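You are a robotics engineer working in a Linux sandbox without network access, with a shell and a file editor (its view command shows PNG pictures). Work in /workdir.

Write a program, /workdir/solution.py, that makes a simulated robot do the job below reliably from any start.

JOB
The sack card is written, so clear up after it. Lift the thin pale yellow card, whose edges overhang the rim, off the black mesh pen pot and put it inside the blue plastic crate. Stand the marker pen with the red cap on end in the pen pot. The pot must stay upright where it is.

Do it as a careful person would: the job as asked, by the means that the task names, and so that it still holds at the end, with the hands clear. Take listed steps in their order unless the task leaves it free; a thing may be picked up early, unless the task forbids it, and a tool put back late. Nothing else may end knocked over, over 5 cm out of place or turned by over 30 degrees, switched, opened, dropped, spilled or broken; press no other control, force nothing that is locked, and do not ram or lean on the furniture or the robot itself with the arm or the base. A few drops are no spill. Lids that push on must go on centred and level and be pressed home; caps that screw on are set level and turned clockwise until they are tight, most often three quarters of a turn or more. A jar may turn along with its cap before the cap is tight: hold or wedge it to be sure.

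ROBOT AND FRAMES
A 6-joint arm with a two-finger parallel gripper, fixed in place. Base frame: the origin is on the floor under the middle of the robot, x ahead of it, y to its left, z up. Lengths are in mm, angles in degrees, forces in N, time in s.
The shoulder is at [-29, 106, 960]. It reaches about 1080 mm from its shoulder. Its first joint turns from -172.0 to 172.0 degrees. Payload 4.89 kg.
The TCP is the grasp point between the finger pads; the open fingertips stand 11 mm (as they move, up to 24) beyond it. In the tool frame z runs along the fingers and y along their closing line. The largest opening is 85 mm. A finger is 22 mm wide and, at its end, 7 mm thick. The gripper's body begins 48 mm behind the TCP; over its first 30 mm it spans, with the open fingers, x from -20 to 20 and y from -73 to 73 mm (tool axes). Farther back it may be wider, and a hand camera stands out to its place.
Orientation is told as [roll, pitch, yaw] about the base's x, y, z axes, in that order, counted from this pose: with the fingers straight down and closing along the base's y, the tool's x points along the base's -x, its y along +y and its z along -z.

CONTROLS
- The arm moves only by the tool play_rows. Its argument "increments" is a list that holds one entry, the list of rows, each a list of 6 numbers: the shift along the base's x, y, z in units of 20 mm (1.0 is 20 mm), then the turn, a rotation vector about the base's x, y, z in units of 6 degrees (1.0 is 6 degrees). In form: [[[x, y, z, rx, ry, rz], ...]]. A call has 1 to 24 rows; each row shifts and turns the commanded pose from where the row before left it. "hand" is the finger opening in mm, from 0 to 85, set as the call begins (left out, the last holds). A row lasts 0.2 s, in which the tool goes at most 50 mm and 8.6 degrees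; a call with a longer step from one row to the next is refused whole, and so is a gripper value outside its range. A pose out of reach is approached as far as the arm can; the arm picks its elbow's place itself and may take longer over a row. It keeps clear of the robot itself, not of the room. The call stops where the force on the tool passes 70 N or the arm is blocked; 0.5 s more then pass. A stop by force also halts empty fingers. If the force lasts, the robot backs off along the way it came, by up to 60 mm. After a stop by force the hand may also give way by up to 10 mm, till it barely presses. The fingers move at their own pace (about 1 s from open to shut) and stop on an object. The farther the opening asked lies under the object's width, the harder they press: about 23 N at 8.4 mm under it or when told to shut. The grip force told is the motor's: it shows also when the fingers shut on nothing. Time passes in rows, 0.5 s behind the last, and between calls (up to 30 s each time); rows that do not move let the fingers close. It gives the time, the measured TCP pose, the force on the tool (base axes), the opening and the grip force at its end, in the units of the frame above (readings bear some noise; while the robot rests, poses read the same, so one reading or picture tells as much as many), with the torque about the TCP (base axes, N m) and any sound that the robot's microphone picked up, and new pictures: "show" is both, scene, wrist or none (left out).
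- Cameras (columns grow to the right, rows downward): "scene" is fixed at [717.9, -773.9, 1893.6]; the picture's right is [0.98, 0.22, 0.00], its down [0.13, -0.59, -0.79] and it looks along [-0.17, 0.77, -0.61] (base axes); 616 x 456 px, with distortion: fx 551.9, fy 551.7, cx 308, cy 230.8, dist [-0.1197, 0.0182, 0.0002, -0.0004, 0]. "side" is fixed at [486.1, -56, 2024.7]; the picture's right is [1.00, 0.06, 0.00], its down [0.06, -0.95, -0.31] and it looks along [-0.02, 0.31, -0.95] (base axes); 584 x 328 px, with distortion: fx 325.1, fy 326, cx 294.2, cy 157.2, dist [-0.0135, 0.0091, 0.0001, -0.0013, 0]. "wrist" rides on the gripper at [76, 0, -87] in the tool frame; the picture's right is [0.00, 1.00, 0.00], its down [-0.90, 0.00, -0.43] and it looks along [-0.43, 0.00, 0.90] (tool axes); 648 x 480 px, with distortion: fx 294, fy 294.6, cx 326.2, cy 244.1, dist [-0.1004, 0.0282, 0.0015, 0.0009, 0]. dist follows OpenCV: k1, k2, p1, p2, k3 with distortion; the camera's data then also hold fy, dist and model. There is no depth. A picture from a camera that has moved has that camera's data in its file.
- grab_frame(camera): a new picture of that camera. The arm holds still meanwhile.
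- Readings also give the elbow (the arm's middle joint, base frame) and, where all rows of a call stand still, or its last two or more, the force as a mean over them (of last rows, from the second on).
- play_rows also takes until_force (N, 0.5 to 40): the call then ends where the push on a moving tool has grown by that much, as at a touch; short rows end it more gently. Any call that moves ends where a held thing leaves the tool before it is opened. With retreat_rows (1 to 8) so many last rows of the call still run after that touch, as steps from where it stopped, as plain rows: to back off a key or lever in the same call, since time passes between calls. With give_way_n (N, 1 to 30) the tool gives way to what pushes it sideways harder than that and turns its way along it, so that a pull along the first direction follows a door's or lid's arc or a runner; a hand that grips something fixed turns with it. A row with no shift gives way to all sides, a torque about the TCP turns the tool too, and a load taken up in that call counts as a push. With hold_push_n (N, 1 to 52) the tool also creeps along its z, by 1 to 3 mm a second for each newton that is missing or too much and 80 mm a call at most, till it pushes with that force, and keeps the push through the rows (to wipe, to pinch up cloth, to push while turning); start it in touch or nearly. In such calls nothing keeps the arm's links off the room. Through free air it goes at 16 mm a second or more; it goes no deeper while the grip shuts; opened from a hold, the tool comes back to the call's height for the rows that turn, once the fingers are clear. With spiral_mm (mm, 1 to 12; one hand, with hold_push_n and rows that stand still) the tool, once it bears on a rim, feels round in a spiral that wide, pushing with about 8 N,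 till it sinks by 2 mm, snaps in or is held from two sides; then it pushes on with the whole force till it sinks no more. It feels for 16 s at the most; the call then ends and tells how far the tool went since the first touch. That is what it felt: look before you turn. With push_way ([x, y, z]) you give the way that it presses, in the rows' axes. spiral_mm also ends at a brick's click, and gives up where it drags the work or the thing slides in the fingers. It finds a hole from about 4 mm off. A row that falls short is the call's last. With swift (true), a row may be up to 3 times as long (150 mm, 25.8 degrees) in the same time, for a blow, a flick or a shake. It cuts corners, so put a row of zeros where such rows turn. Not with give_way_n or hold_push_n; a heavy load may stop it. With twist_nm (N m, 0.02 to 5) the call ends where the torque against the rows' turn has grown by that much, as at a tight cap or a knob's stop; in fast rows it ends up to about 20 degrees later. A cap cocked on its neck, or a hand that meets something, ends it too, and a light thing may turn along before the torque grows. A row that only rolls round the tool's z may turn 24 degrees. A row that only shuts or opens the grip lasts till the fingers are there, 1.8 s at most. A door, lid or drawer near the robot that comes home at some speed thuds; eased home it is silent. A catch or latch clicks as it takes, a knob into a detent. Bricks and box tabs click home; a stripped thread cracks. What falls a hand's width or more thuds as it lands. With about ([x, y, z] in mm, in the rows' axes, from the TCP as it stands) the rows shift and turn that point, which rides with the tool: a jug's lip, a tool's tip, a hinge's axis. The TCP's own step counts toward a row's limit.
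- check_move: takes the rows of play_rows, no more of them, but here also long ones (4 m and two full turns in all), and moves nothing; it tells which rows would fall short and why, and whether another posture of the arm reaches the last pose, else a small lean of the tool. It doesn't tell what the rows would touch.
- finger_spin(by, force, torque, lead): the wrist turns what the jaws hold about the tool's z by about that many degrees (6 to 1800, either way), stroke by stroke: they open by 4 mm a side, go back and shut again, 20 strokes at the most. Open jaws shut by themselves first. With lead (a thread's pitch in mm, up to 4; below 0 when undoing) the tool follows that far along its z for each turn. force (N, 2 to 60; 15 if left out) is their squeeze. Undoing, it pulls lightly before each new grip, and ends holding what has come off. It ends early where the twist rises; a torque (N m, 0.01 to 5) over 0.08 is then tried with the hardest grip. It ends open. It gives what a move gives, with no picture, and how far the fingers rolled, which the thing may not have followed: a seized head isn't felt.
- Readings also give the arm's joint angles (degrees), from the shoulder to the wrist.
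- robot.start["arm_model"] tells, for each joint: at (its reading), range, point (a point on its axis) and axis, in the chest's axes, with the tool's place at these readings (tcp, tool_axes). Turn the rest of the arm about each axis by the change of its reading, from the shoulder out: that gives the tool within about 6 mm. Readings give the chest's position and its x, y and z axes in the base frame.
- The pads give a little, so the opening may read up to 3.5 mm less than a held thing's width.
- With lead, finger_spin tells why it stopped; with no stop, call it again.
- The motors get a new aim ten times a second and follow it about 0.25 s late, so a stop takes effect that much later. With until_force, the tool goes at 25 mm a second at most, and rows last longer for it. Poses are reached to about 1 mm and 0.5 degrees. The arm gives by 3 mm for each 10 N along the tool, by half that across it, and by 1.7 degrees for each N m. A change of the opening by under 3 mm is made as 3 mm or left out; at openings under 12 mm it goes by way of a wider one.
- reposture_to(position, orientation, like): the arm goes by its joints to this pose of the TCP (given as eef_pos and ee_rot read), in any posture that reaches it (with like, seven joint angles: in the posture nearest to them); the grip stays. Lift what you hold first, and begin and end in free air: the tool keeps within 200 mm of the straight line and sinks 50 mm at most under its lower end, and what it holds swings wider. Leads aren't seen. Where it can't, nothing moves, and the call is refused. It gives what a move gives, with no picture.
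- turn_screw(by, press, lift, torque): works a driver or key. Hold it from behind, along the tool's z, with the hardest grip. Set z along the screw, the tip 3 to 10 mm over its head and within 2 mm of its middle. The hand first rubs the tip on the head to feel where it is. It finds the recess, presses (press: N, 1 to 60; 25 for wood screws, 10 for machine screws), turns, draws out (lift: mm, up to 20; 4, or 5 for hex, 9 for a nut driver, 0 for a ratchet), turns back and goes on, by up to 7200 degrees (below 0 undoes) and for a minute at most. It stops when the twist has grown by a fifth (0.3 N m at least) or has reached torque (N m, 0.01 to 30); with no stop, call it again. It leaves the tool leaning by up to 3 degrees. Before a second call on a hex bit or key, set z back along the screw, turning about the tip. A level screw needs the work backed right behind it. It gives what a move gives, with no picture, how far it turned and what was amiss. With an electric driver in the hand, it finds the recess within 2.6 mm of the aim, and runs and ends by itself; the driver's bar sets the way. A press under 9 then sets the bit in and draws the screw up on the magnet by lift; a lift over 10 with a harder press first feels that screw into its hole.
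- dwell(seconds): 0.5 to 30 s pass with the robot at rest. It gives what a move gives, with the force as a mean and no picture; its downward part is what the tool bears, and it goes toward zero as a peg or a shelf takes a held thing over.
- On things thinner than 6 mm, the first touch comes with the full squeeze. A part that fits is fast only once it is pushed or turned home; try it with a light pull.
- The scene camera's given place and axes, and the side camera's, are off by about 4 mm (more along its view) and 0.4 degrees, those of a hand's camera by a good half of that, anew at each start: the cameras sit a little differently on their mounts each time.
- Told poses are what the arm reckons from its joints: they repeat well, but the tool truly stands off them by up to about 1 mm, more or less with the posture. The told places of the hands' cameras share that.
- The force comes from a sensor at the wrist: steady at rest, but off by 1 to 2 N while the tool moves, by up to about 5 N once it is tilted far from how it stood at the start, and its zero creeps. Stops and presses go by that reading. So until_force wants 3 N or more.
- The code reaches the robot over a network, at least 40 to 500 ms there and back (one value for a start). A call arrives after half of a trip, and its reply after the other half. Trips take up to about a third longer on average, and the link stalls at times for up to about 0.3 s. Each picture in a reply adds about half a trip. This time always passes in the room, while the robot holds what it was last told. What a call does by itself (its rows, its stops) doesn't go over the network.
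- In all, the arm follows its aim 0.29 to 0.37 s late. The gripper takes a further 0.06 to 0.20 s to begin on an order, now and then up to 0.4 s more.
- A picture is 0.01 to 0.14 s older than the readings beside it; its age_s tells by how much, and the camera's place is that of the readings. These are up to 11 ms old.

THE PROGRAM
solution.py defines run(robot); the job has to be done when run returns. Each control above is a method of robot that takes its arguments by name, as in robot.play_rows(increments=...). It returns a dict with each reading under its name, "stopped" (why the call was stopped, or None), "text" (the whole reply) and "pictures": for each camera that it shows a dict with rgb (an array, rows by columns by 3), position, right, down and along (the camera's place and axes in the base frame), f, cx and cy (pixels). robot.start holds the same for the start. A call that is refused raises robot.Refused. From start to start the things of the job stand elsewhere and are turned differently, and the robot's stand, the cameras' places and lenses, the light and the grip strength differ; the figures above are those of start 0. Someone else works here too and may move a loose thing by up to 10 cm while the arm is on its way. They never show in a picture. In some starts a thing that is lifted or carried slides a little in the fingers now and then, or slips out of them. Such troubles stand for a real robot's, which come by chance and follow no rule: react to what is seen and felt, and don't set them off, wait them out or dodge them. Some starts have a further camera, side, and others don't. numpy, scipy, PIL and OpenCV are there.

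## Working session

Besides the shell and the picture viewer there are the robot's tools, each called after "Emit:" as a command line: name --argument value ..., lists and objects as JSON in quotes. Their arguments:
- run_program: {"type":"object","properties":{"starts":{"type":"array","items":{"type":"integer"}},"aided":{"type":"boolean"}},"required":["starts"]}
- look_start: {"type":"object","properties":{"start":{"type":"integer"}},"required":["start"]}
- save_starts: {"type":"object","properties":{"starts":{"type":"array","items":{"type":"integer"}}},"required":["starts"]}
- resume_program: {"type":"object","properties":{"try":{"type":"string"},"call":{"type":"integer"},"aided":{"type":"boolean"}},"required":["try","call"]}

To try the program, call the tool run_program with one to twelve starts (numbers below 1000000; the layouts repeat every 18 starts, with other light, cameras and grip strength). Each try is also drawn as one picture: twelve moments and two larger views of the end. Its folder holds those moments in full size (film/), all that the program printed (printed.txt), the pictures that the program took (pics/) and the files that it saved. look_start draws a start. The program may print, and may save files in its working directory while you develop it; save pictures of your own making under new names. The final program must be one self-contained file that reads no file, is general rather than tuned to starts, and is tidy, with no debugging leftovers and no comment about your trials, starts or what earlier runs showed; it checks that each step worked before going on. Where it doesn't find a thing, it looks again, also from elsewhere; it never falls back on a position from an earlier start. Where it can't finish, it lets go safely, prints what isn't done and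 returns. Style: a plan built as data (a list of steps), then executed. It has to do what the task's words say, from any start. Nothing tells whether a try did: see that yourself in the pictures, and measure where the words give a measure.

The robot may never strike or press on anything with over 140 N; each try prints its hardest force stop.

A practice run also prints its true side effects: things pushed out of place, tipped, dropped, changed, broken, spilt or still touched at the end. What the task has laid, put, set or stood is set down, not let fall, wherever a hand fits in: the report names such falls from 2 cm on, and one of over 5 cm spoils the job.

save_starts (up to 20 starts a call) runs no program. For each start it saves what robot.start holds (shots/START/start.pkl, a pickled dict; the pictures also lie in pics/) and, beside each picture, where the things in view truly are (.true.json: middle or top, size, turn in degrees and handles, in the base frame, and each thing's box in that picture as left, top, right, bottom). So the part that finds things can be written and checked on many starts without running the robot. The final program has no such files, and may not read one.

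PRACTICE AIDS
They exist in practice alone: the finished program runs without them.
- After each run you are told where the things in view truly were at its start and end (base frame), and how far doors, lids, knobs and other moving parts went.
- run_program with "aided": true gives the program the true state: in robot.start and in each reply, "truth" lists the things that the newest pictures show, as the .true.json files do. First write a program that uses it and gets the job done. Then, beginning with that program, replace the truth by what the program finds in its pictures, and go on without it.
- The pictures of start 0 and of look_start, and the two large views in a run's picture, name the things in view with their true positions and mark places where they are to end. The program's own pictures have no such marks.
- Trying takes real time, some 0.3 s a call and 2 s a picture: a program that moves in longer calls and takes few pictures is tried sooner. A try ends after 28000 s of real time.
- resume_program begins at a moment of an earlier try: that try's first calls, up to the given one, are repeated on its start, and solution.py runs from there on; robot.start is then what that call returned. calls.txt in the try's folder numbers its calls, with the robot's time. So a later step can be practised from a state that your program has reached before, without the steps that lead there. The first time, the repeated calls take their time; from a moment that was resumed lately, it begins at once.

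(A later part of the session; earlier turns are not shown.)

```bash
cd /workdir/dev; ls; cat build.sh; wc -l p*.py; cat p0_head.py; cat p1_vision.py
```

```text
build.sh
data.py
ed.py
exp1.py
exp2.py
exp3.py
exp4.py
exp5.py
exp6.py
held.py
kin0.py
lg.sh
lg2.sh
lib.py
maps.pkl
mont.py
mot0.py
old
old2
p0_head.py
p1_vision.py
p2_map.py
p3_arm.py
p4_plan.py
p5_move.py
p6_job.py
p9_debug.py
show.py
sm.sh
t_bare.py
t_col.py
t_edge.py
t_far.py
t_far2.py
t_free.py
t_hand.py
t_map.py
t_map2.py
t_map3.py
t_map4.py
t_pert.py
t_plan.py
t_pot.py
t_red.py
t_room.py
t_rt.py
t_stand.py
t_stereo.py
t_str.py
t_str2.py
t_vis.py
t_watch.py
v_cam.py
#!/bin/bash
cd /workdir/dev
cat p[0-8]_*.py > /workdir/solution.py
[ "$1" = final ] || cat p9_debug.py >> /workdir/solution.py
python3 -c "import ast;ast.parse(open('/workdir/solution.py').read())"
   94 p0_head.py
  239 p1_vision.py
   85 p2_map.py
  227 p3_arm.py
  383 p4_plan.py
  116 p5_move.py
  356 p6_job.py
   97 p9_debug.py
 1597 total
"""Clear up after the sack card: the card goes into the crate, the marker into the pen pot.

Lengths are in mm and angles in degrees, in the robot's base frame, unless a name says otherwise.
"""
import copy
import itertools
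from collections import Counter
from dataclasses import dataclass, replace
from typing import Callable

import cv2
import numpy as np
from scipy import ndimage, optimize
from scipy.spatial.transform import Rotation, Slerp

UP = np.array([0.0, 0.0, 1.0])

# The things of the job.
CARD_HALF = np.array([63.5, 38.0])
CARD_CORNERS = np.array([[x * CARD_HALF[0], y * CARD_HALF[1], 0] for x in (-1, 1) for y in (-1, 1)])
POT_RADIUS, POT_HEIGHT, POT_FLOOR = 41.0, 98.0, 3.0
CRATE_RIM_HALF = np.array([200.0, 150.0])
CRATE_FOOT_HALF = np.array([195.0, 145.0])
CRATE_HEIGHT, CRATE_WALL, CRATE_FLOOR = 170.0, 18.0, 12.0
MARKER_RADIUS = 9.0
CAP_HALF, TAIL_END, TAIL_LENGTH = 23.0, 112.0, 7.5  # along the marker, from the middle of its cap

# Where the bench is looked for; its height and its outline are measured.
SEARCH_LOW, SEARCH_HIGH, SEARCH_Z = np.array([250.0, -600.0]), np.array([1150.0, 1100.0]), 880.0
TALLEST = 270.0  # nothing on the bench stands higher than this
BENCH_DEPTH = 620.0  # from its front edge to the wall
CELL = 10.0  # of the height map
MOUNT_SPREAD = np.array([2.0, 2.0, 3.0, 0.25, 0.25, 0.25])  # how far the hand camera sits off its told place


class Setback(Exception):
    """A step did not work."""


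# ---------------------------------------------------------------- geometry

def turn(axis, degrees):
    """Rotation matrices about the base's x, y or z, for one angle or for many."""
    angle = np.radians(np.asarray(degrees, float))
    vectors = angle.reshape(-1, 1) * np.eye(3)["xyz".index(axis)]
    return Rotation.from_rotvec(vectors).as_matrix().reshape(angle.shape + (3, 3))


def heading(degrees):
    """Level unit vectors at these azimuths."""
    angle = np.radians(degrees)
    return np.stack([np.cos(angle), np.sin(angle), 0 * angle], -1)


def azimuth(vector):
    return np.degrees(np.arctan2(vector[..., 1], vector[..., 0]))


def rotate(rotations, vectors):
    return np.einsum("...ij,...j->...i", rotations, vectors)


def angle_between(rotations, others):
    return np.degrees(np.arccos(np.clip(((rotations * others).sum((-1, -2)) - 1) / 2, -1, 1)))


def combinations(*axes):
    """Every combination of these values, one to a row."""
    return np.array(list(itertools.product(*axes)), float)


def box_distance(points, half):
    """Signed distance from level points to a rectangle about the origin."""
    over = np.abs(points[..., :2]) - half
    return np.linalg.norm(np.maximum(over, 0), axis=-1) + np.minimum(over.max(-1), 0)


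def prism_distance(beside, above):
    """Distance to an upright body, from the signed distances to its outline and to its top."""
    return np.where(above > 0, np.hypot(np.maximum(beside, 0), above), beside)


def plane_grid(z, step, low=SEARCH_LOW, high=SEARCH_HIGH):
    x, y = np.meshgrid(np.arange(low[0], high[0], step), np.arange(low[1], high[1], step), indexing="ij")
    return np.stack([x, y, np.full(x.shape, z)], -1).astype(float)


def level_distance(points, place):
    return np.linalg.norm(points[..., :2] - place[:2], axis=-1)


def ramp(values, zero, one):
    return np.clip((values - zero) / (one - zero), 0, 1)


# ---------------------------------------------------------------- pictures

class View:
    """One picture with its camera."""

    FINGER_ROW = 275  # in the hand camera's picture the fingers lie below this row

    def __init__(self, picture, on_hand=True):
        self.rgb = np.asarray(picture["rgb"], np.float32)
        self.position = np.asarray(picture["position"], float)
        self.axes = np.array([picture["right"], picture["down"], picture["along"]], float)
        self.focal = np.array([picture["f"], picture.get("fy", picture["f"])], float)
        self.middle = np.array([picture["cx"], picture["cy"]], float)
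        self.dist = np.asarray(picture.get("dist", np.zeros(5)), float)
        self.free = np.ones(self.rgb.shape[:2], np.float32)
        if on_hand:
            self.free[self._fingers()] = 0
        log = np.log(cv2.GaussianBlur(self.rgb, (0, 0), 0.9) + 6)
        self.tint = np.dstack([log[..., 1] - log[..., 0], log[..., 2] - log[..., 1], log[..., 1]])
        self.maps = {}

    def _fingers(self):
        dark = cv2.GaussianBlur(self.rgb.max(2), (0, 0), 1.5) < 62
        dark[:self.FINGER_ROW] = False
        labels, _ = ndimage.label(dark)
        hand = np.isin(labels, np.setdiff1d(labels[-1], [0]))
        return ndimage.binary_dilation(hand | ndimage.binary_closing(hand, iterations=4), iterations=4)

    def classify(self, wood):
        """Rate each pixel's colour from 0 to 1; the bench's wood is the colour reference."""
        green, blue, light = np.moveaxis(self.tint - wood.astype(np.float32), -1, 0)
        lit = ramp(light, -0.7, -0.4)
        crate = ramp(blue, 0.40, 0.52) * ramp(green, 0.17, 0.24)
        self.maps = {
            "card": ramp(green, 0.025, 0.055) * ramp(green, 0.19, 0.15) * lit
                    * ramp(blue, -0.16, -0.08) * ramp(blue - 0.5 * np.maximum(light, 0), 0.17, 0.09),
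            "red": ramp(green, -0.24, -0.42) * ramp(blue, -0.12, -0.02),
            "white": ramp(blue, 0.06, 0.13) * ramp(green, 0.2, 0.16) * lit,
            "blue": cv2.morphologyEx(crate, cv2.MORPH_CLOSE, np.ones((9, 9), np.uint8)),
            "dark": ramp(light, 0.2, -1.3) * (1 - crate) * ramp(green, -0.3, -0.15),
        }
        return self

    def remounted(self, error):
        """This view, with its camera shifted and turned in its own axes."""
        view = copy.copy(self)
        view.position = self.position + error[:3] @ self.axes
        view.axes = Rotation.from_rotvec(error[3:], degrees=True).as_matrix() @ self.axes
        return view

    def project(self, points):
        local = (np.asarray(points, float) - self.position) @ self.axes.T
        depth = local[..., 2]
        x, y = (local[..., i] / np.maximum(depth, 1e-6) for i in (0, 1))
        k1, k2, p1, p2, k3 = self.dist
        r2 = np.minimum(x * x + y * y, 9.0)
        gain = 1 + r2 * (k1 + r2 * (k2 + r2 * k3))
        u = x * gain + 2 * p1 * x * y + p2 * (r2 + 2 * x * x)
        v = y * gain + 2 * p2 * x * y + p1 * (r2 + 2 * y * y)
        pixels = np.stack([u, v], -1) * self.focal + self.middle
        pixels[(depth < 20) | (r2 > 2.6)] = -1e4
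        return pixels

    def sample(self, image, points):
        """An image's values at a table of points, and whether each point is in plain view."""
        pixels = self.project(points).astype(np.float32)
        values = cv2.remap(image, pixels, None, cv2.INTER_LINEAR, borderMode=cv2.BORDER_REPLICATE)
        return values, cv2.remap(self.free, pixels, None, cv2.INTER_LINEAR) > 0.99


# ---------------------------------------------------------------- finding things
# A thing's pattern is a list of (colour, inner points, outer points) in its own frame: the colour
# shows at each inner point and not at the outer point that goes with it. `gap` sets how far the
# points stand from the edge between them, so a small gap measures finely and a wide one searches.

def outline(half, z=0.0, count=6, trim=0.88):
    """Points round a rectangle, with their outward normals."""
    points, normals = [], []
    for axis, side, along in itertools.product((0, 1), (-1, 1), np.linspace(-trim, trim, count)):
        normal, tangent = side * np.eye(3)[axis], np.eye(3)[1 - axis]
        points.append(normal * half[axis] + tangent * along * half[1 - axis] + z * UP)
        normals.append(normal)
    return np.array(points), np.array(normals)


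def edge(colour, points, normals, gap):
    return colour, points - gap * normals, points + gap * normals


def card_pattern(gap):
    """Origin: the card's middle. The finest fit takes any change of colour as its edge."""
    return [edge("card" if gap > 2 else "any", *outline(CARD_HALF, count=6 if gap > 2 else 24), gap)]


def marker_pattern(gap):
    """Origin: the middle of the cap; x runs to the tail."""
    def sides(colour, stations):
        at = combinations(stations, (-1, 1), (0,))
        return edge(colour, at * [1, MARKER_RADIUS - 0.5, 0], at * [0, 1, 0], gap)

    ends = combinations((-CAP_HALF, CAP_HALF, TAIL_END - TAIL_LENGTH, TAIL_END), (-3, 3), (MARKER_RADIUS - 1,))
    ways = np.outer(np.repeat((-1, 1, -1, 1), 2), [1, 0, 0])
    return [sides("red", np.linspace(-16, 16, 4)), sides("white", np.linspace(34, 96, 5)),
            edge("red", ends, ways, min(gap, 3.5))]


def pot_pattern(gap):
    """Origin: the middle of the foot. The foot is a dark disc and the rim a thin dark ring."""
    ways = heading(np.arange(0, 360, 15.0))
    foot, rim = POT_RADIUS * ways + 5 * UP, (POT_RADIUS - 1) * ways + (POT_HEIGHT - 2) * UP
    beside = 7 * ways * np.resize((1, -1), (len(ways), 1))
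    return [edge("dark", foot, ways, gap), ("dark", rim, rim + beside)]


def crate_pattern(gap):
    """Origin: the middle of the foot. Only the edges that bound it in a picture count there."""
    rim, ways = outline(CRATE_RIM_HALF, CRATE_HEIGHT)
    foot, _ = outline(CRATE_FOOT_HALF)
    return [edge("blue", rim, 0.7 * (ways + UP), gap), edge("blue", foot, 0.7 * (ways - UP), gap)]


@dataclass(frozen=True)
class Kind:
    pattern: Callable
    colour: str  # the colour at its origin
    yaws: tuple  # the turns to try
    gaps: tuple  # from searching to measuring
    radius: float
    least: float  # the lowest match that counts as found


CARD = Kind(card_pattern, "card", tuple(range(0, 180, 10)), (7, 4, 2.5), 70, 0.62)
MARKER = Kind(marker_pattern, "red", tuple(range(0, 360, 5)), (5, 3, 2), 80, 0.6)
POT = Kind(pot_pattern, "dark", (0,), (9, 6, 4), 40, 0.15)
CRATE = Kind(crate_pattern, "blue", tuple(range(0, 180, 6)), (24, 12, 6, 3), 220, 0.35)


def match(pattern, views, origins, rotations):
    """How well the pattern shows at each of these poses, from 0 to 1."""
    total, seen_count = np.zeros(len(origins)), np.zeros(len(origins))
    for colour, inner, outer in pattern:
        placed = [origins[:, None] + np.einsum("nij,kj->nki", rotations, p) for p in (inner, outer)]
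        for view in views:
            image = view.rgb if colour == "any" else view.maps[colour]
            (inside, seen_in), (outside, seen_out) = (view.sample(image, p) for p in placed)
            step = inside - outside
            if colour == "any":
                step = np.hypot(step.mean(-1), 4 * (step[..., 1] - 0.87 * step[..., 0]))
                step = step / (step + 40)
            total += (step * (seen_in & seen_out)).sum(1)
            seen_count += (seen_in & seen_out).sum(1)
    size = sum(len(inner) for _, inner, _ in pattern)
    return total / np.maximum(seen_count, 0.7 * size * max(1, len(views) / 2))


def upright_match(pattern, views):
    """The match as a function of places, each [x, y, z, yaw]."""
    return lambda places: match(pattern, views, places[:, :3], turn("z", places[:, 3]))


def climb(score, start, steps, halvings=3):
    """Hill climbing on a shrinking grid; returns the best values and their score."""
    moves = combinations(*[(0, -1, 1) if step else (0,) for step in steps]) * steps
    best = np.array(start, float)
    for _ in range(halvings + 1):
        for _ in range(12):
            scores = score(best + moves)
            best = best + moves[scores.argmax()]
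            if scores.argmax() == 0:
                break
        moves = moves / 2
    return best, scores.max()


def refine(kind, views, place, gaps, free_height=False):
    for gap in gaps:
        spin = np.degrees(gap / kind.radius) * (len(kind.yaws) > 1)
        steps = np.array([gap, gap, 2 * gap * free_height, spin]) / 2
        place, score = climb(upright_match(kind.pattern(gap), views), place, steps)
    return place, score


def find(kind, views, z, near=None, within=170.0, free_height=False):
    """The place [x, y, z, yaw] of a thing whose origin is at about height z, or None."""
    step = min(kind.gaps[0], 20.0)
    bounds = () if near is None else (near[:2] - within, near[:2] + within)
    grid = plane_grid(z, step, *bounds)
    samples = [view.sample(view.maps[kind.colour], grid) for view in views]
    shown = sum(v * seen for v, seen in samples) / np.maximum(sum(seen for _, seen in samples), 1)
    shown = ndimage.uniform_filter(shown, 1 if kind is MARKER else 5)
    order = np.argsort(-shown, axis=None)[:30000 // len(kind.yaws)]
    seeds = grid.reshape(-1, 3)[order[shown.ravel()[order] > 0.35]]
    if not len(seeds):
        return None
    places = np.c_[np.repeat(seeds, len(kind.yaws), 0), np.tile(kind.yaws, len(seeds))]
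    scores = upright_match(kind.pattern(kind.gaps[0]), views)(places)
    fits = []
    for _ in range(3):
        place = places[scores.argmax()]
        fits.append(refine(kind, views, place, kind.gaps[:2], free_height))
        scores[level_distance(places, place) < 3 * step] = -1
    place, score = max(fits, key=lambda fit: fit[1])
    if score < kind.least:
        return None
    return refine(kind, views, place, kind.gaps[2:], free_height)[0]


def stays(kind, view, place, tolerance):
    """Whether a close view still shows a thing at its place."""
    fit, score = refine(kind, [view], place, kind.gaps[:2])
    return score > 0.6 * kind.least and level_distance(fit, place) < tolerance


def has_moved(kind, place, before, now):
    """Whether two views from one fixed camera show a thing gone from its place and standing elsewhere."""
    old, was = refine(kind, [before], place, kind.gaps[:2])
    new = find(kind, [now], place[2], old, within=120)
    if was < 1.2 * kind.least or new is None or level_distance(old, new) < 30:
        return False
    left, there = upright_match(kind.pattern(kind.gaps[1]), [now])(np.array([old, new]))
    return there > 0.85 * was and left < 0.6 * there


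def card_area(view, crate):
    """How much card shows through the crate's mouth, in square mm there."""
    step = 3.0
    mouth = plane_grid(CRATE_HEIGHT, step, CRATE_WALL - CRATE_RIM_HALF, CRATE_RIM_HALF - CRATE_WALL)
    colour, seen = view.sample(view.maps["card"], crate[:3] + rotate(turn("z", crate[3]), mouth))
    patch = ndimage.binary_closing((colour > 0.5) & seen, np.ones((3, 3)))
    return ndimage.binary_opening(patch, np.ones((8, 8))).sum() * step ** 2


def red_over(views, pot):
    """How plainly all of these views show something red at one spot just over the pot's mouth, from 0 to 1."""
    across = np.arange(-POT_RADIUS - 10, POT_RADIUS + 11, 2)
    spots = pot[:3] + combinations(POT_HEIGHT + np.arange(10, 40, 3), across, across)[:, ::-1]
    samples = [view.sample(view.maps["red"], spots.reshape(-1, len(across), 3)) for view in views]
    return np.min([colour * seen for colour, seen in samples], 0).max()
```

```bash
cd /workdir/dev; cat p2_map.py p3_arm.py
```

```text
def calibrate(views, places):
    """Fit the hand camera's mounting error, and the card's place, to views of the card from all round.

    Returns the error (a shift and a rotation vector, in the camera's axes) and the place.
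    """
    def corners_at(place):
        return place[:3] + rotate(turn("z", place[3]), CARD_CORNERS)

    seen = [view.project(corners_at(place)) for view, place in zip(views, places)]

    def misfit(values):
        error, place = values[:6], values[6:]
        offsets = [view.remounted(error).project(corners_at(place)) - pixels for view, pixels in zip(views, seen)]
        return np.r_[np.ravel(offsets) / 0.7, error / MOUNT_SPREAD]

    fit = optimize.least_squares(misfit, np.r_[np.zeros(6), places[0]], loss="soft_l1")
    return fit.x[:6], fit.x[6:]


# ---------------------------------------------------------------- the bench and what stands on it

def stereo_heights(view, other, grid, step):
    """The height of what `view` sees towards each point of a level grid; `other` stands beside it along y."""
    base = other.position[1] - view.position[1]
    way = 1 if base > 0 else -1
    images, seen = [], []
    for each in (view, other):
        log = np.log(each.rgb + 8)
        detail = cv2.GaussianBlur(log, (0, 0), 0.8) - 0.8 * cv2.GaussianBlur(log, (0, 0), 12)
        image, visible = each.sample(detail, grid[:, ::way])
        image = 128 + 160 * (image - np.median(image[visible], axis=0))
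        images.append((np.clip(image, 0, 255) * visible[..., None]).astype(np.uint8))
        seen.append(ndimage.binary_erosion(visible, iterations=3))
    lowest, span = -48, 16 * int(np.ceil((48 + 0.55 * abs(base)) / 16))
    matcher = cv2.StereoSGBM_create(lowest, span, 7, P1=1200, P2=7000, disp12MaxDiff=1, preFilterCap=63,
                                    uniquenessRatio=12, speckleWindowSize=80, speckleRange=1,
                                    mode=cv2.STEREO_SGBM_MODE_SGBM_3WAY)
    shift = matcher.compute(*images) / 16
    rows, columns = np.indices(shift.shape)
    partner = np.clip(np.rint(columns - shift).astype(int), 0, shift.shape[1] - 1)
    shift[(shift < lowest) | ~seen[0] | ~seen[1][rows, partner]] = np.nan
    reach = abs(base) / (abs(base) + step * shift[:, ::way])
    return view.position[2] + (grid[..., 2] - view.position[2]) * reach


def survey_bench(views):
    """From a row of views: the bench's height, its front edge, its colour and a height map of what is on it."""
    step = 2.0
    grid = plane_grid(SEARCH_Z, step, SEARCH_LOW, SEARCH_HIGH + [0, 150])
    depths = []
    for view in views:
        others = sorted(views, key=lambda other: np.linalg.norm(other.position - view.position))[1:3]
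        depths.append([stereo_heights(view, other, grid, step) for other in others])
    levels = np.ravel(depths)[::7]
    counts, bins = np.histogram(levels, np.arange(SEARCH_Z - 120, SEARCH_Z + 120, 6))
    bench = float(np.median(levels[np.abs(levels - bins[counts.argmax()] - 3) < 12]))
    tints, seen = zip(*(view.sample(view.tint, grid) for view in views))
    flat = [np.abs(np.array(pair) - bench) < 12 for pair in depths]
    wood = np.median(np.concatenate([tint[level.all(0)] for tint, level in zip(tints, flat)]), axis=0)

    # Space is free wherever a line of sight passes through it to a point that can be trusted:
    # bare wood, or a patterned spot on whose height two pairs of views agree.
    heights = np.full(plane_grid(0, CELL).shape[:2], bench + TALLEST)
    bench_x = []
    for view, (first, second), tint, visible, level in zip(views, depths, tints, seen, flat):
        colour = (cv2.blur(tint, (3, 3)) - wood)[..., :2]
        wooden = visible & ((colour > [-0.055, -0.15]) & (colour < [0.055, 0.08])).all(-1)
        unmatched = np.isnan(first) & np.isnan(second)
        bare = ndimage.binary_opening((level.any(0) | unmatched) & wooden, iterations=2)
        patterned = cv2.blur(np.abs(tint[..., 2] - np.roll(tint[..., 2], 3, axis=1)), (15, 9)) > 0.1
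        trusted = bare | ndimage.binary_opening(patterned & (np.abs(first - second) < 14))
        bench_x.append(grid[bare & level.all(0), 0])
        ends = np.where(bare, bench, first)[trusted]
        rays = (grid[trusted] - view.position) / (SEARCH_Z - view.position[2])
        for z in np.arange(bench, bench + TALLEST, CELL):
            passing = view.position + rays[ends < z + 4] * (z - view.position[2])
            cells = np.rint((passing[:, :2] - SEARCH_LOW) / CELL).astype(int)
            cells = cells[((cells >= 0) & (cells < heights.shape)).all(1)]
            hits = np.bincount(np.ravel_multi_index(cells.T, heights.shape), minlength=heights.size)
            heights[(hits.reshape(heights.shape) >= 6) & (heights > z)] = z
    front = float(np.percentile(np.concatenate(bench_x), 0.3))
    heights[plane_grid(0, CELL)[..., 0] < front + 2 * CELL] = bench
    return bench, front, wood, ndimage.grey_dilation(ndimage.grey_opening(heights, 3), 3)


# ---------------------------------------------------------------- the arm and the hand
# A pose is a TCP position with a matrix whose columns are the tool's axes. Both may hold many poses.

TOOL_DOWN = np.diag([-1.0, 1.0, -1.0])
CAMERA = np.array([76.0, 0.0, -87.0])
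PAD_HALF_WIDTH, PAD_LENGTH, PAD_THICKNESS = 11.0, 37.0, 7.0


def tool_axes(way, dip, roll):
    """The tool pointing along azimuth `way` and `dip` below level; at roll 0 its camera is on top."""
    return turn("z", way) @ turn("y", 90 + np.asarray(dip, float)) @ turn("z", 180 + np.asarray(roll, float))


def tip_reach(opening):
    """How far the fingertips stand beyond the TCP; they swing on links."""
    return np.sqrt(57.5 ** 2 - (opening / 2 - 5.5) ** 2) - 33.0


def finger_balls(opening):
    """The finger pads as balls [x, y, z, radius] in the tool frame."""
    radius = PAD_THICKNESS / 2
    across, along = PAD_HALF_WIDTH - radius, tip_reach(opening) - radius
    return combinations((-across, across), (-opening / 2 - radius, opening / 2 + radius),
                        (along, along - 15, along - 30), (radius,))


def hand_balls(opening):
    """The rest of the hand, with its camera."""
    half = opening / 2
    side = [[0, half + 10, tip_reach(opening) - 44, 15], [0, 0.55 * half + 31, -42, 16],
            [0, 0.2 * half + 46, -64, 19], [0, 24, -68, 23]]
    middle = [[0, 0, -96, 41], [0, 0, -130, 41], [52, 0, -118, 20], [82, 0, -97, 30]]
    return np.r_[side, np.multiply(side, [1, -1, 1, 1]), middle]


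def place_balls(balls, position, axes):
    """Balls in the tool frame, carried to these poses: (centres, radii)."""
    return position[..., None, :] + np.einsum("...ij,kj->...ki", axes, balls[:, :3]), balls[:, 3]


def segment_distance(points, start, end):
    along = (end - start)[..., None, :]
    offset = points - start[..., None, :]
    share = np.clip((offset * along).sum(-1) / (along * along).sum(-1), 0, 1)
    return np.linalg.norm(offset - share[..., None] * along, axis=-1)


class Arm:
    """Kinematics of the arm in the posture that it starts in: elbow up, wrist unflipped."""

    UPPER, FORE, SIDEWAYS, WRIST, HAND = 425.0, 392.0, 134.0, 100.0, 242.0
    PLATE_MIDDLE, PLATE_HALF = np.array([-38.0, -40.0, -163.0]), np.array([145.0, 177.0])  # of the robot's stand
    MAST, MAST_RADIUS = np.array([-140.0, -167.0, 0.0]), 8.0  # the post on that plate
    JOINTS = [0, 1, 3, 4, 5, 6]  # the readings that belong to a joint

    def __init__(self, start):
        model = start["arm_model"]
        self.base = np.add(start["chest position"], model["point"][0])
        self.limits = np.array(model["range"])[self.JOINTS]

    def _links(self, joints):
        q = np.moveaxis(np.radians(joints), -1, 0)[..., None]
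        out, side = heading(joints[..., 0]), heading(joints[..., 0] + 90)
        elbow = self.base + self.UPPER * (np.sin(q[1]) * out + np.cos(q[1]) * UP)
        wrist = elbow + self.FORE * (np.sin(q[1] + q[2]) * out + np.cos(q[1] + q[2]) * UP)
        bend = q[1] + q[2] - q[3]
        link = np.cos(bend) * out - np.sin(bend) * UP
        z = np.cos(q[4]) * side - np.sin(q[4]) * (np.sin(bend) * out + np.cos(bend) * UP)
        x = -np.cos(q[5]) * link - np.sin(q[5]) * np.cross(z, link)
        return side, elbow, wrist, link, np.stack([x, np.cross(z, x), z], -1)

    def pose(self, joints):
        side, _, wrist, link, axes = self._links(joints)
        return wrist + self.SIDEWAYS * side + self.WRIST * link + self.HAND * axes[..., 2], axes

    def joints(self, position, axes):
        """Joint angles for these poses; NaN where one is out of reach."""
        z = axes[..., 2]
        centre = position - self.HAND * z - self.base
        with np.errstate(invalid="ignore", divide="ignore"):
            pan = azimuth(centre) - np.degrees(np.arcsin(self.SIDEWAYS / np.hypot(centre[..., 0], centre[..., 1])))
            out, side = heading(pan), heading(pan + 90)
            swing = np.arccos(np.clip((z * side).sum(-1), -1, 1))
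            bend = np.arctan2(-(z * out).sum(-1), -z[..., 2])
            link = np.cos(bend)[..., None] * out - np.sin(bend)[..., None] * UP
            wrist = centre - self.WRIST * link
            far, high = (wrist * out).sum(-1), wrist[..., 2]
            elbow = np.arccos((far ** 2 + high ** 2 - self.UPPER ** 2 - self.FORE ** 2) / (2 * self.UPPER * self.FORE))
        lift = np.arctan2(far, high) - np.arctan2(self.FORE * np.sin(elbow), self.UPPER + self.FORE * np.cos(elbow))
        roll = np.arctan2(-(axes[..., 0] * np.cross(z, link)).sum(-1), -(axes[..., 0] * link).sum(-1))
        joints = np.degrees(np.stack([np.radians(pan), lift, elbow, lift + elbow - bend, swing, roll], -1))
        middle = self.limits.mean(1)
        return (joints - middle + 180) % 360 - 180 + middle

    def slack(self, joints):
        """Degrees to spare before a joint's stop, a straight elbow or a straight wrist."""
        stops = np.minimum(joints - self.limits[:, 0], self.limits[:, 1] - joints).min(-1)
        singular = np.minimum(joints[..., 2] - 14, np.minimum(joints[..., 4], 180 - joints[..., 4]) - 10)
        return np.nan_to_num(np.minimum(stops, singular), nan=-1.0)

    def balls(self, joints):
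        """The links as (centres, radii); the wrist's come last."""
        side, elbow, wrist, link, axes = self._links(joints)
        corner = wrist + self.SIDEWAYS * side
        neck = corner + self.WRIST * link
        upper = [(self.base + share * (elbow - self.base) + 138 * side, 56) for share in (0.5, 0.67, 0.84)]
        joint = [(elbow + offset * side, 64) for offset in (0, 70, 150)]
        fore = [(elbow + share * (wrist - elbow) + 7 * side, 44) for share in np.linspace(0.2, 0.88, 6)]
        end = [(wrist - 8 * side, 48), (wrist + 55 * side, 44), (corner - 15 * link, 48), (corner + 45 * link, 44),
               (neck - 15 * axes[..., 2], 48), (neck + 35 * axes[..., 2], 44), (neck + 80 * axes[..., 2], 42)]
        parts = upper + joint + fore + end
        return np.stack([centre for centre, _ in parts], -2), np.array([radius for _, radius in parts], float)

    def self_gap(self, joints, hand):
        """The least gap between parts of the robot, with the hand given as (centres, radii)."""
        side, elbow, wrist, _, _ = self._links(joints)
        base = np.broadcast_to(self.base, elbow.shape)
        centres, radii = self.balls(joints)
        mast = (level_distance(centres, self.base + self.MAST) - radii).min(-1) - self.MAST_RADIUS
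        centres, radii = np.concatenate([centres[..., -7:, :], hand[0]], -2), np.r_[radii[-7:], hand[1]]
        limbs = [(base - 200 * UP, base, 75), (base, base + 150 * side, 66), (base + 138 * side, elbow + 138 * side, 56)]
        gaps = [mast] + [(segment_distance(centres, a, b) - radii - r).min(-1) for a, b, r in limbs]
        gaps.append((segment_distance(hand[0], elbow + 7 * side, wrist + 7 * side) - hand[1] - 44).min(-1))
        over_plate = centres - self.base - self.PLATE_MIDDLE
        gaps.append((prism_distance(box_distance(over_plate, self.PLATE_HALF), over_plate[..., 2]) - radii).min(-1))
        return np.min(gaps, 0)


# ---------------------------------------------------------------- the room

class Room:
    """What has been seen of the bench. A thing's place is [x, y, z, yaw], or None if it is not in the way."""

    def __init__(self, bench, front, heights):
        self.bench, self.front = bench, front
        self.crate = self.pot = self.card = self.marker = None
        self._build(heights)

    @classmethod
    def unseen(cls):
        """Before the first look, all of the bench counts as taken."""
        cells = plane_grid(0, CELL)
        return cls(SEARCH_Z, SEARCH_LOW[0], np.where(cells[..., 0] > SEARCH_LOW[0] + 100, SEARCH_Z + TALLEST, 0))

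    def _build(self, heights):
        self.heights = heights
        levels = self.bench + np.arange(0, 2 * TALLEST, CELL)
        self.field = ndimage.distance_transform_edt(levels > heights[..., None], CELL).astype(np.float32)

    def settle(self, eye):
        """Take the things that are known by their own shapes out of the height map, with what they hide from `eye`."""
        tops = plane_grid(0, CELL) + self.heights[..., None] * UP

        def seen_at(z, points=tops):
            return eye + (points - eye) * (z - eye[2]) / (points[..., 2:] - eye[2])

        known = (self.heights < self.bench + 15) | (self.crate_distance(tops) < 35)
        for z in self.bench + np.linspace(0, POT_HEIGHT, 3):
            known |= level_distance(seen_at(z), self.pot) < POT_RADIUS + 25
        if self.card is not None:
            known |= self.card_distance(seen_at(self.card[2])) < 25
            in_view = self.card_distance(seen_at(self.card[2], plane_grid(self.bench, CELL))) > 25
            known = ~ndimage.binary_propagation(in_view & ~known, mask=~known)
        if self.marker is not None:
            known |= (self.marker_distance(seen_at(self.marker[2])) < 30) & (self.heights < self.bench + 55)
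        heights = np.where(known, self.bench - CELL, self.heights)

        # The map is least sure of tall things' tops and of low things' sides, so it adds a margin to both.
        tall = ndimage.binary_dilation(ndimage.binary_propagation(heights > self.bench + 135, mask=heights > self.bench + 70))
        disc = ndimage.iterate_structure(ndimage.generate_binary_structure(2, 1), 2)
        low = ndimage.grey_dilation(np.where(known | tall, self.bench - CELL, heights + CELL), footprint=disc)
        self._build(np.where(tall, self.bench + TALLEST, low))

    def changed(self, **places):
        room = copy.copy(self)
        vars(room).update(places)
        return room

    @property
    def card_on_pot(self):
        return self.card is not None and self.card[2] > self.bench + POT_HEIGHT / 2

    @staticmethod
    def local(points, place):
        return (points - place[:3]) @ turn("z", place[3])

    def crate_distance(self, points):
        return box_distance(self.local(points, self.crate), CRATE_RIM_HALF)

    def card_distance(self, points):
        return box_distance(self.local(points, self.card), CARD_HALF)

    def marker_distance(self, points):
        local = self.local(points, self.marker)
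        local[..., 0] -= np.clip(local[..., 0], -CAP_HALF, TAIL_END)
        return np.linalg.norm(local, axis=-1) - MARKER_RADIUS

    def support_distance(self, points):
        """Level distance to what the card lies on."""
        return level_distance(points, self.pot) - POT_RADIUS if self.card_on_pot else self.front - points[..., 0]

    def clutter_distance(self, points):
        index = np.moveaxis((points - np.r_[SEARCH_LOW, self.bench]) / CELL, -1, 0)
        return ndimage.map_coordinates(self.field, index, order=1, mode="nearest")

    def distances(self, points):
        """From these points to each obstacle."""
        before, height = self.front - points[..., 0], points[..., 2] - self.bench
        found = {"clutter": self.clutter_distance(points), "bench": prism_distance(before, height),
                 "drawers": prism_distance(before - 40, height + 70), "wall": before + BENCH_DEPTH}
        if self.crate is not None:
            outside = self.crate_distance(points)
            found["crate"] = prism_distance(np.abs(outside + CRATE_WALL / 2) - CRATE_WALL / 2, height - CRATE_HEIGHT)
            found["crate floor"] = prism_distance(outside, height - CRATE_FLOOR)
        if self.pot is not None:
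            found["pot"] = prism_distance(level_distance(points, self.pot) - POT_RADIUS, height - POT_HEIGHT)
        if self.card is not None:
            found["card"] = np.hypot(np.maximum(self.card_distance(points), 0), points[..., 2] - self.card[2])
        if self.marker is not None:
            found["marker"] = self.marker_distance(points)
        return found

    def elbow_room(self, points, *others):
        """Level distance from points on the bench to what stands on it, and to these other obstacles."""
        distances = self.distances(points * [1, 1, 0] + (self.bench + 3 * CELL) * UP)
        return np.min([distances[name] for name in ("clutter", "crate", "pot", *others) if name in distances], 0)
```

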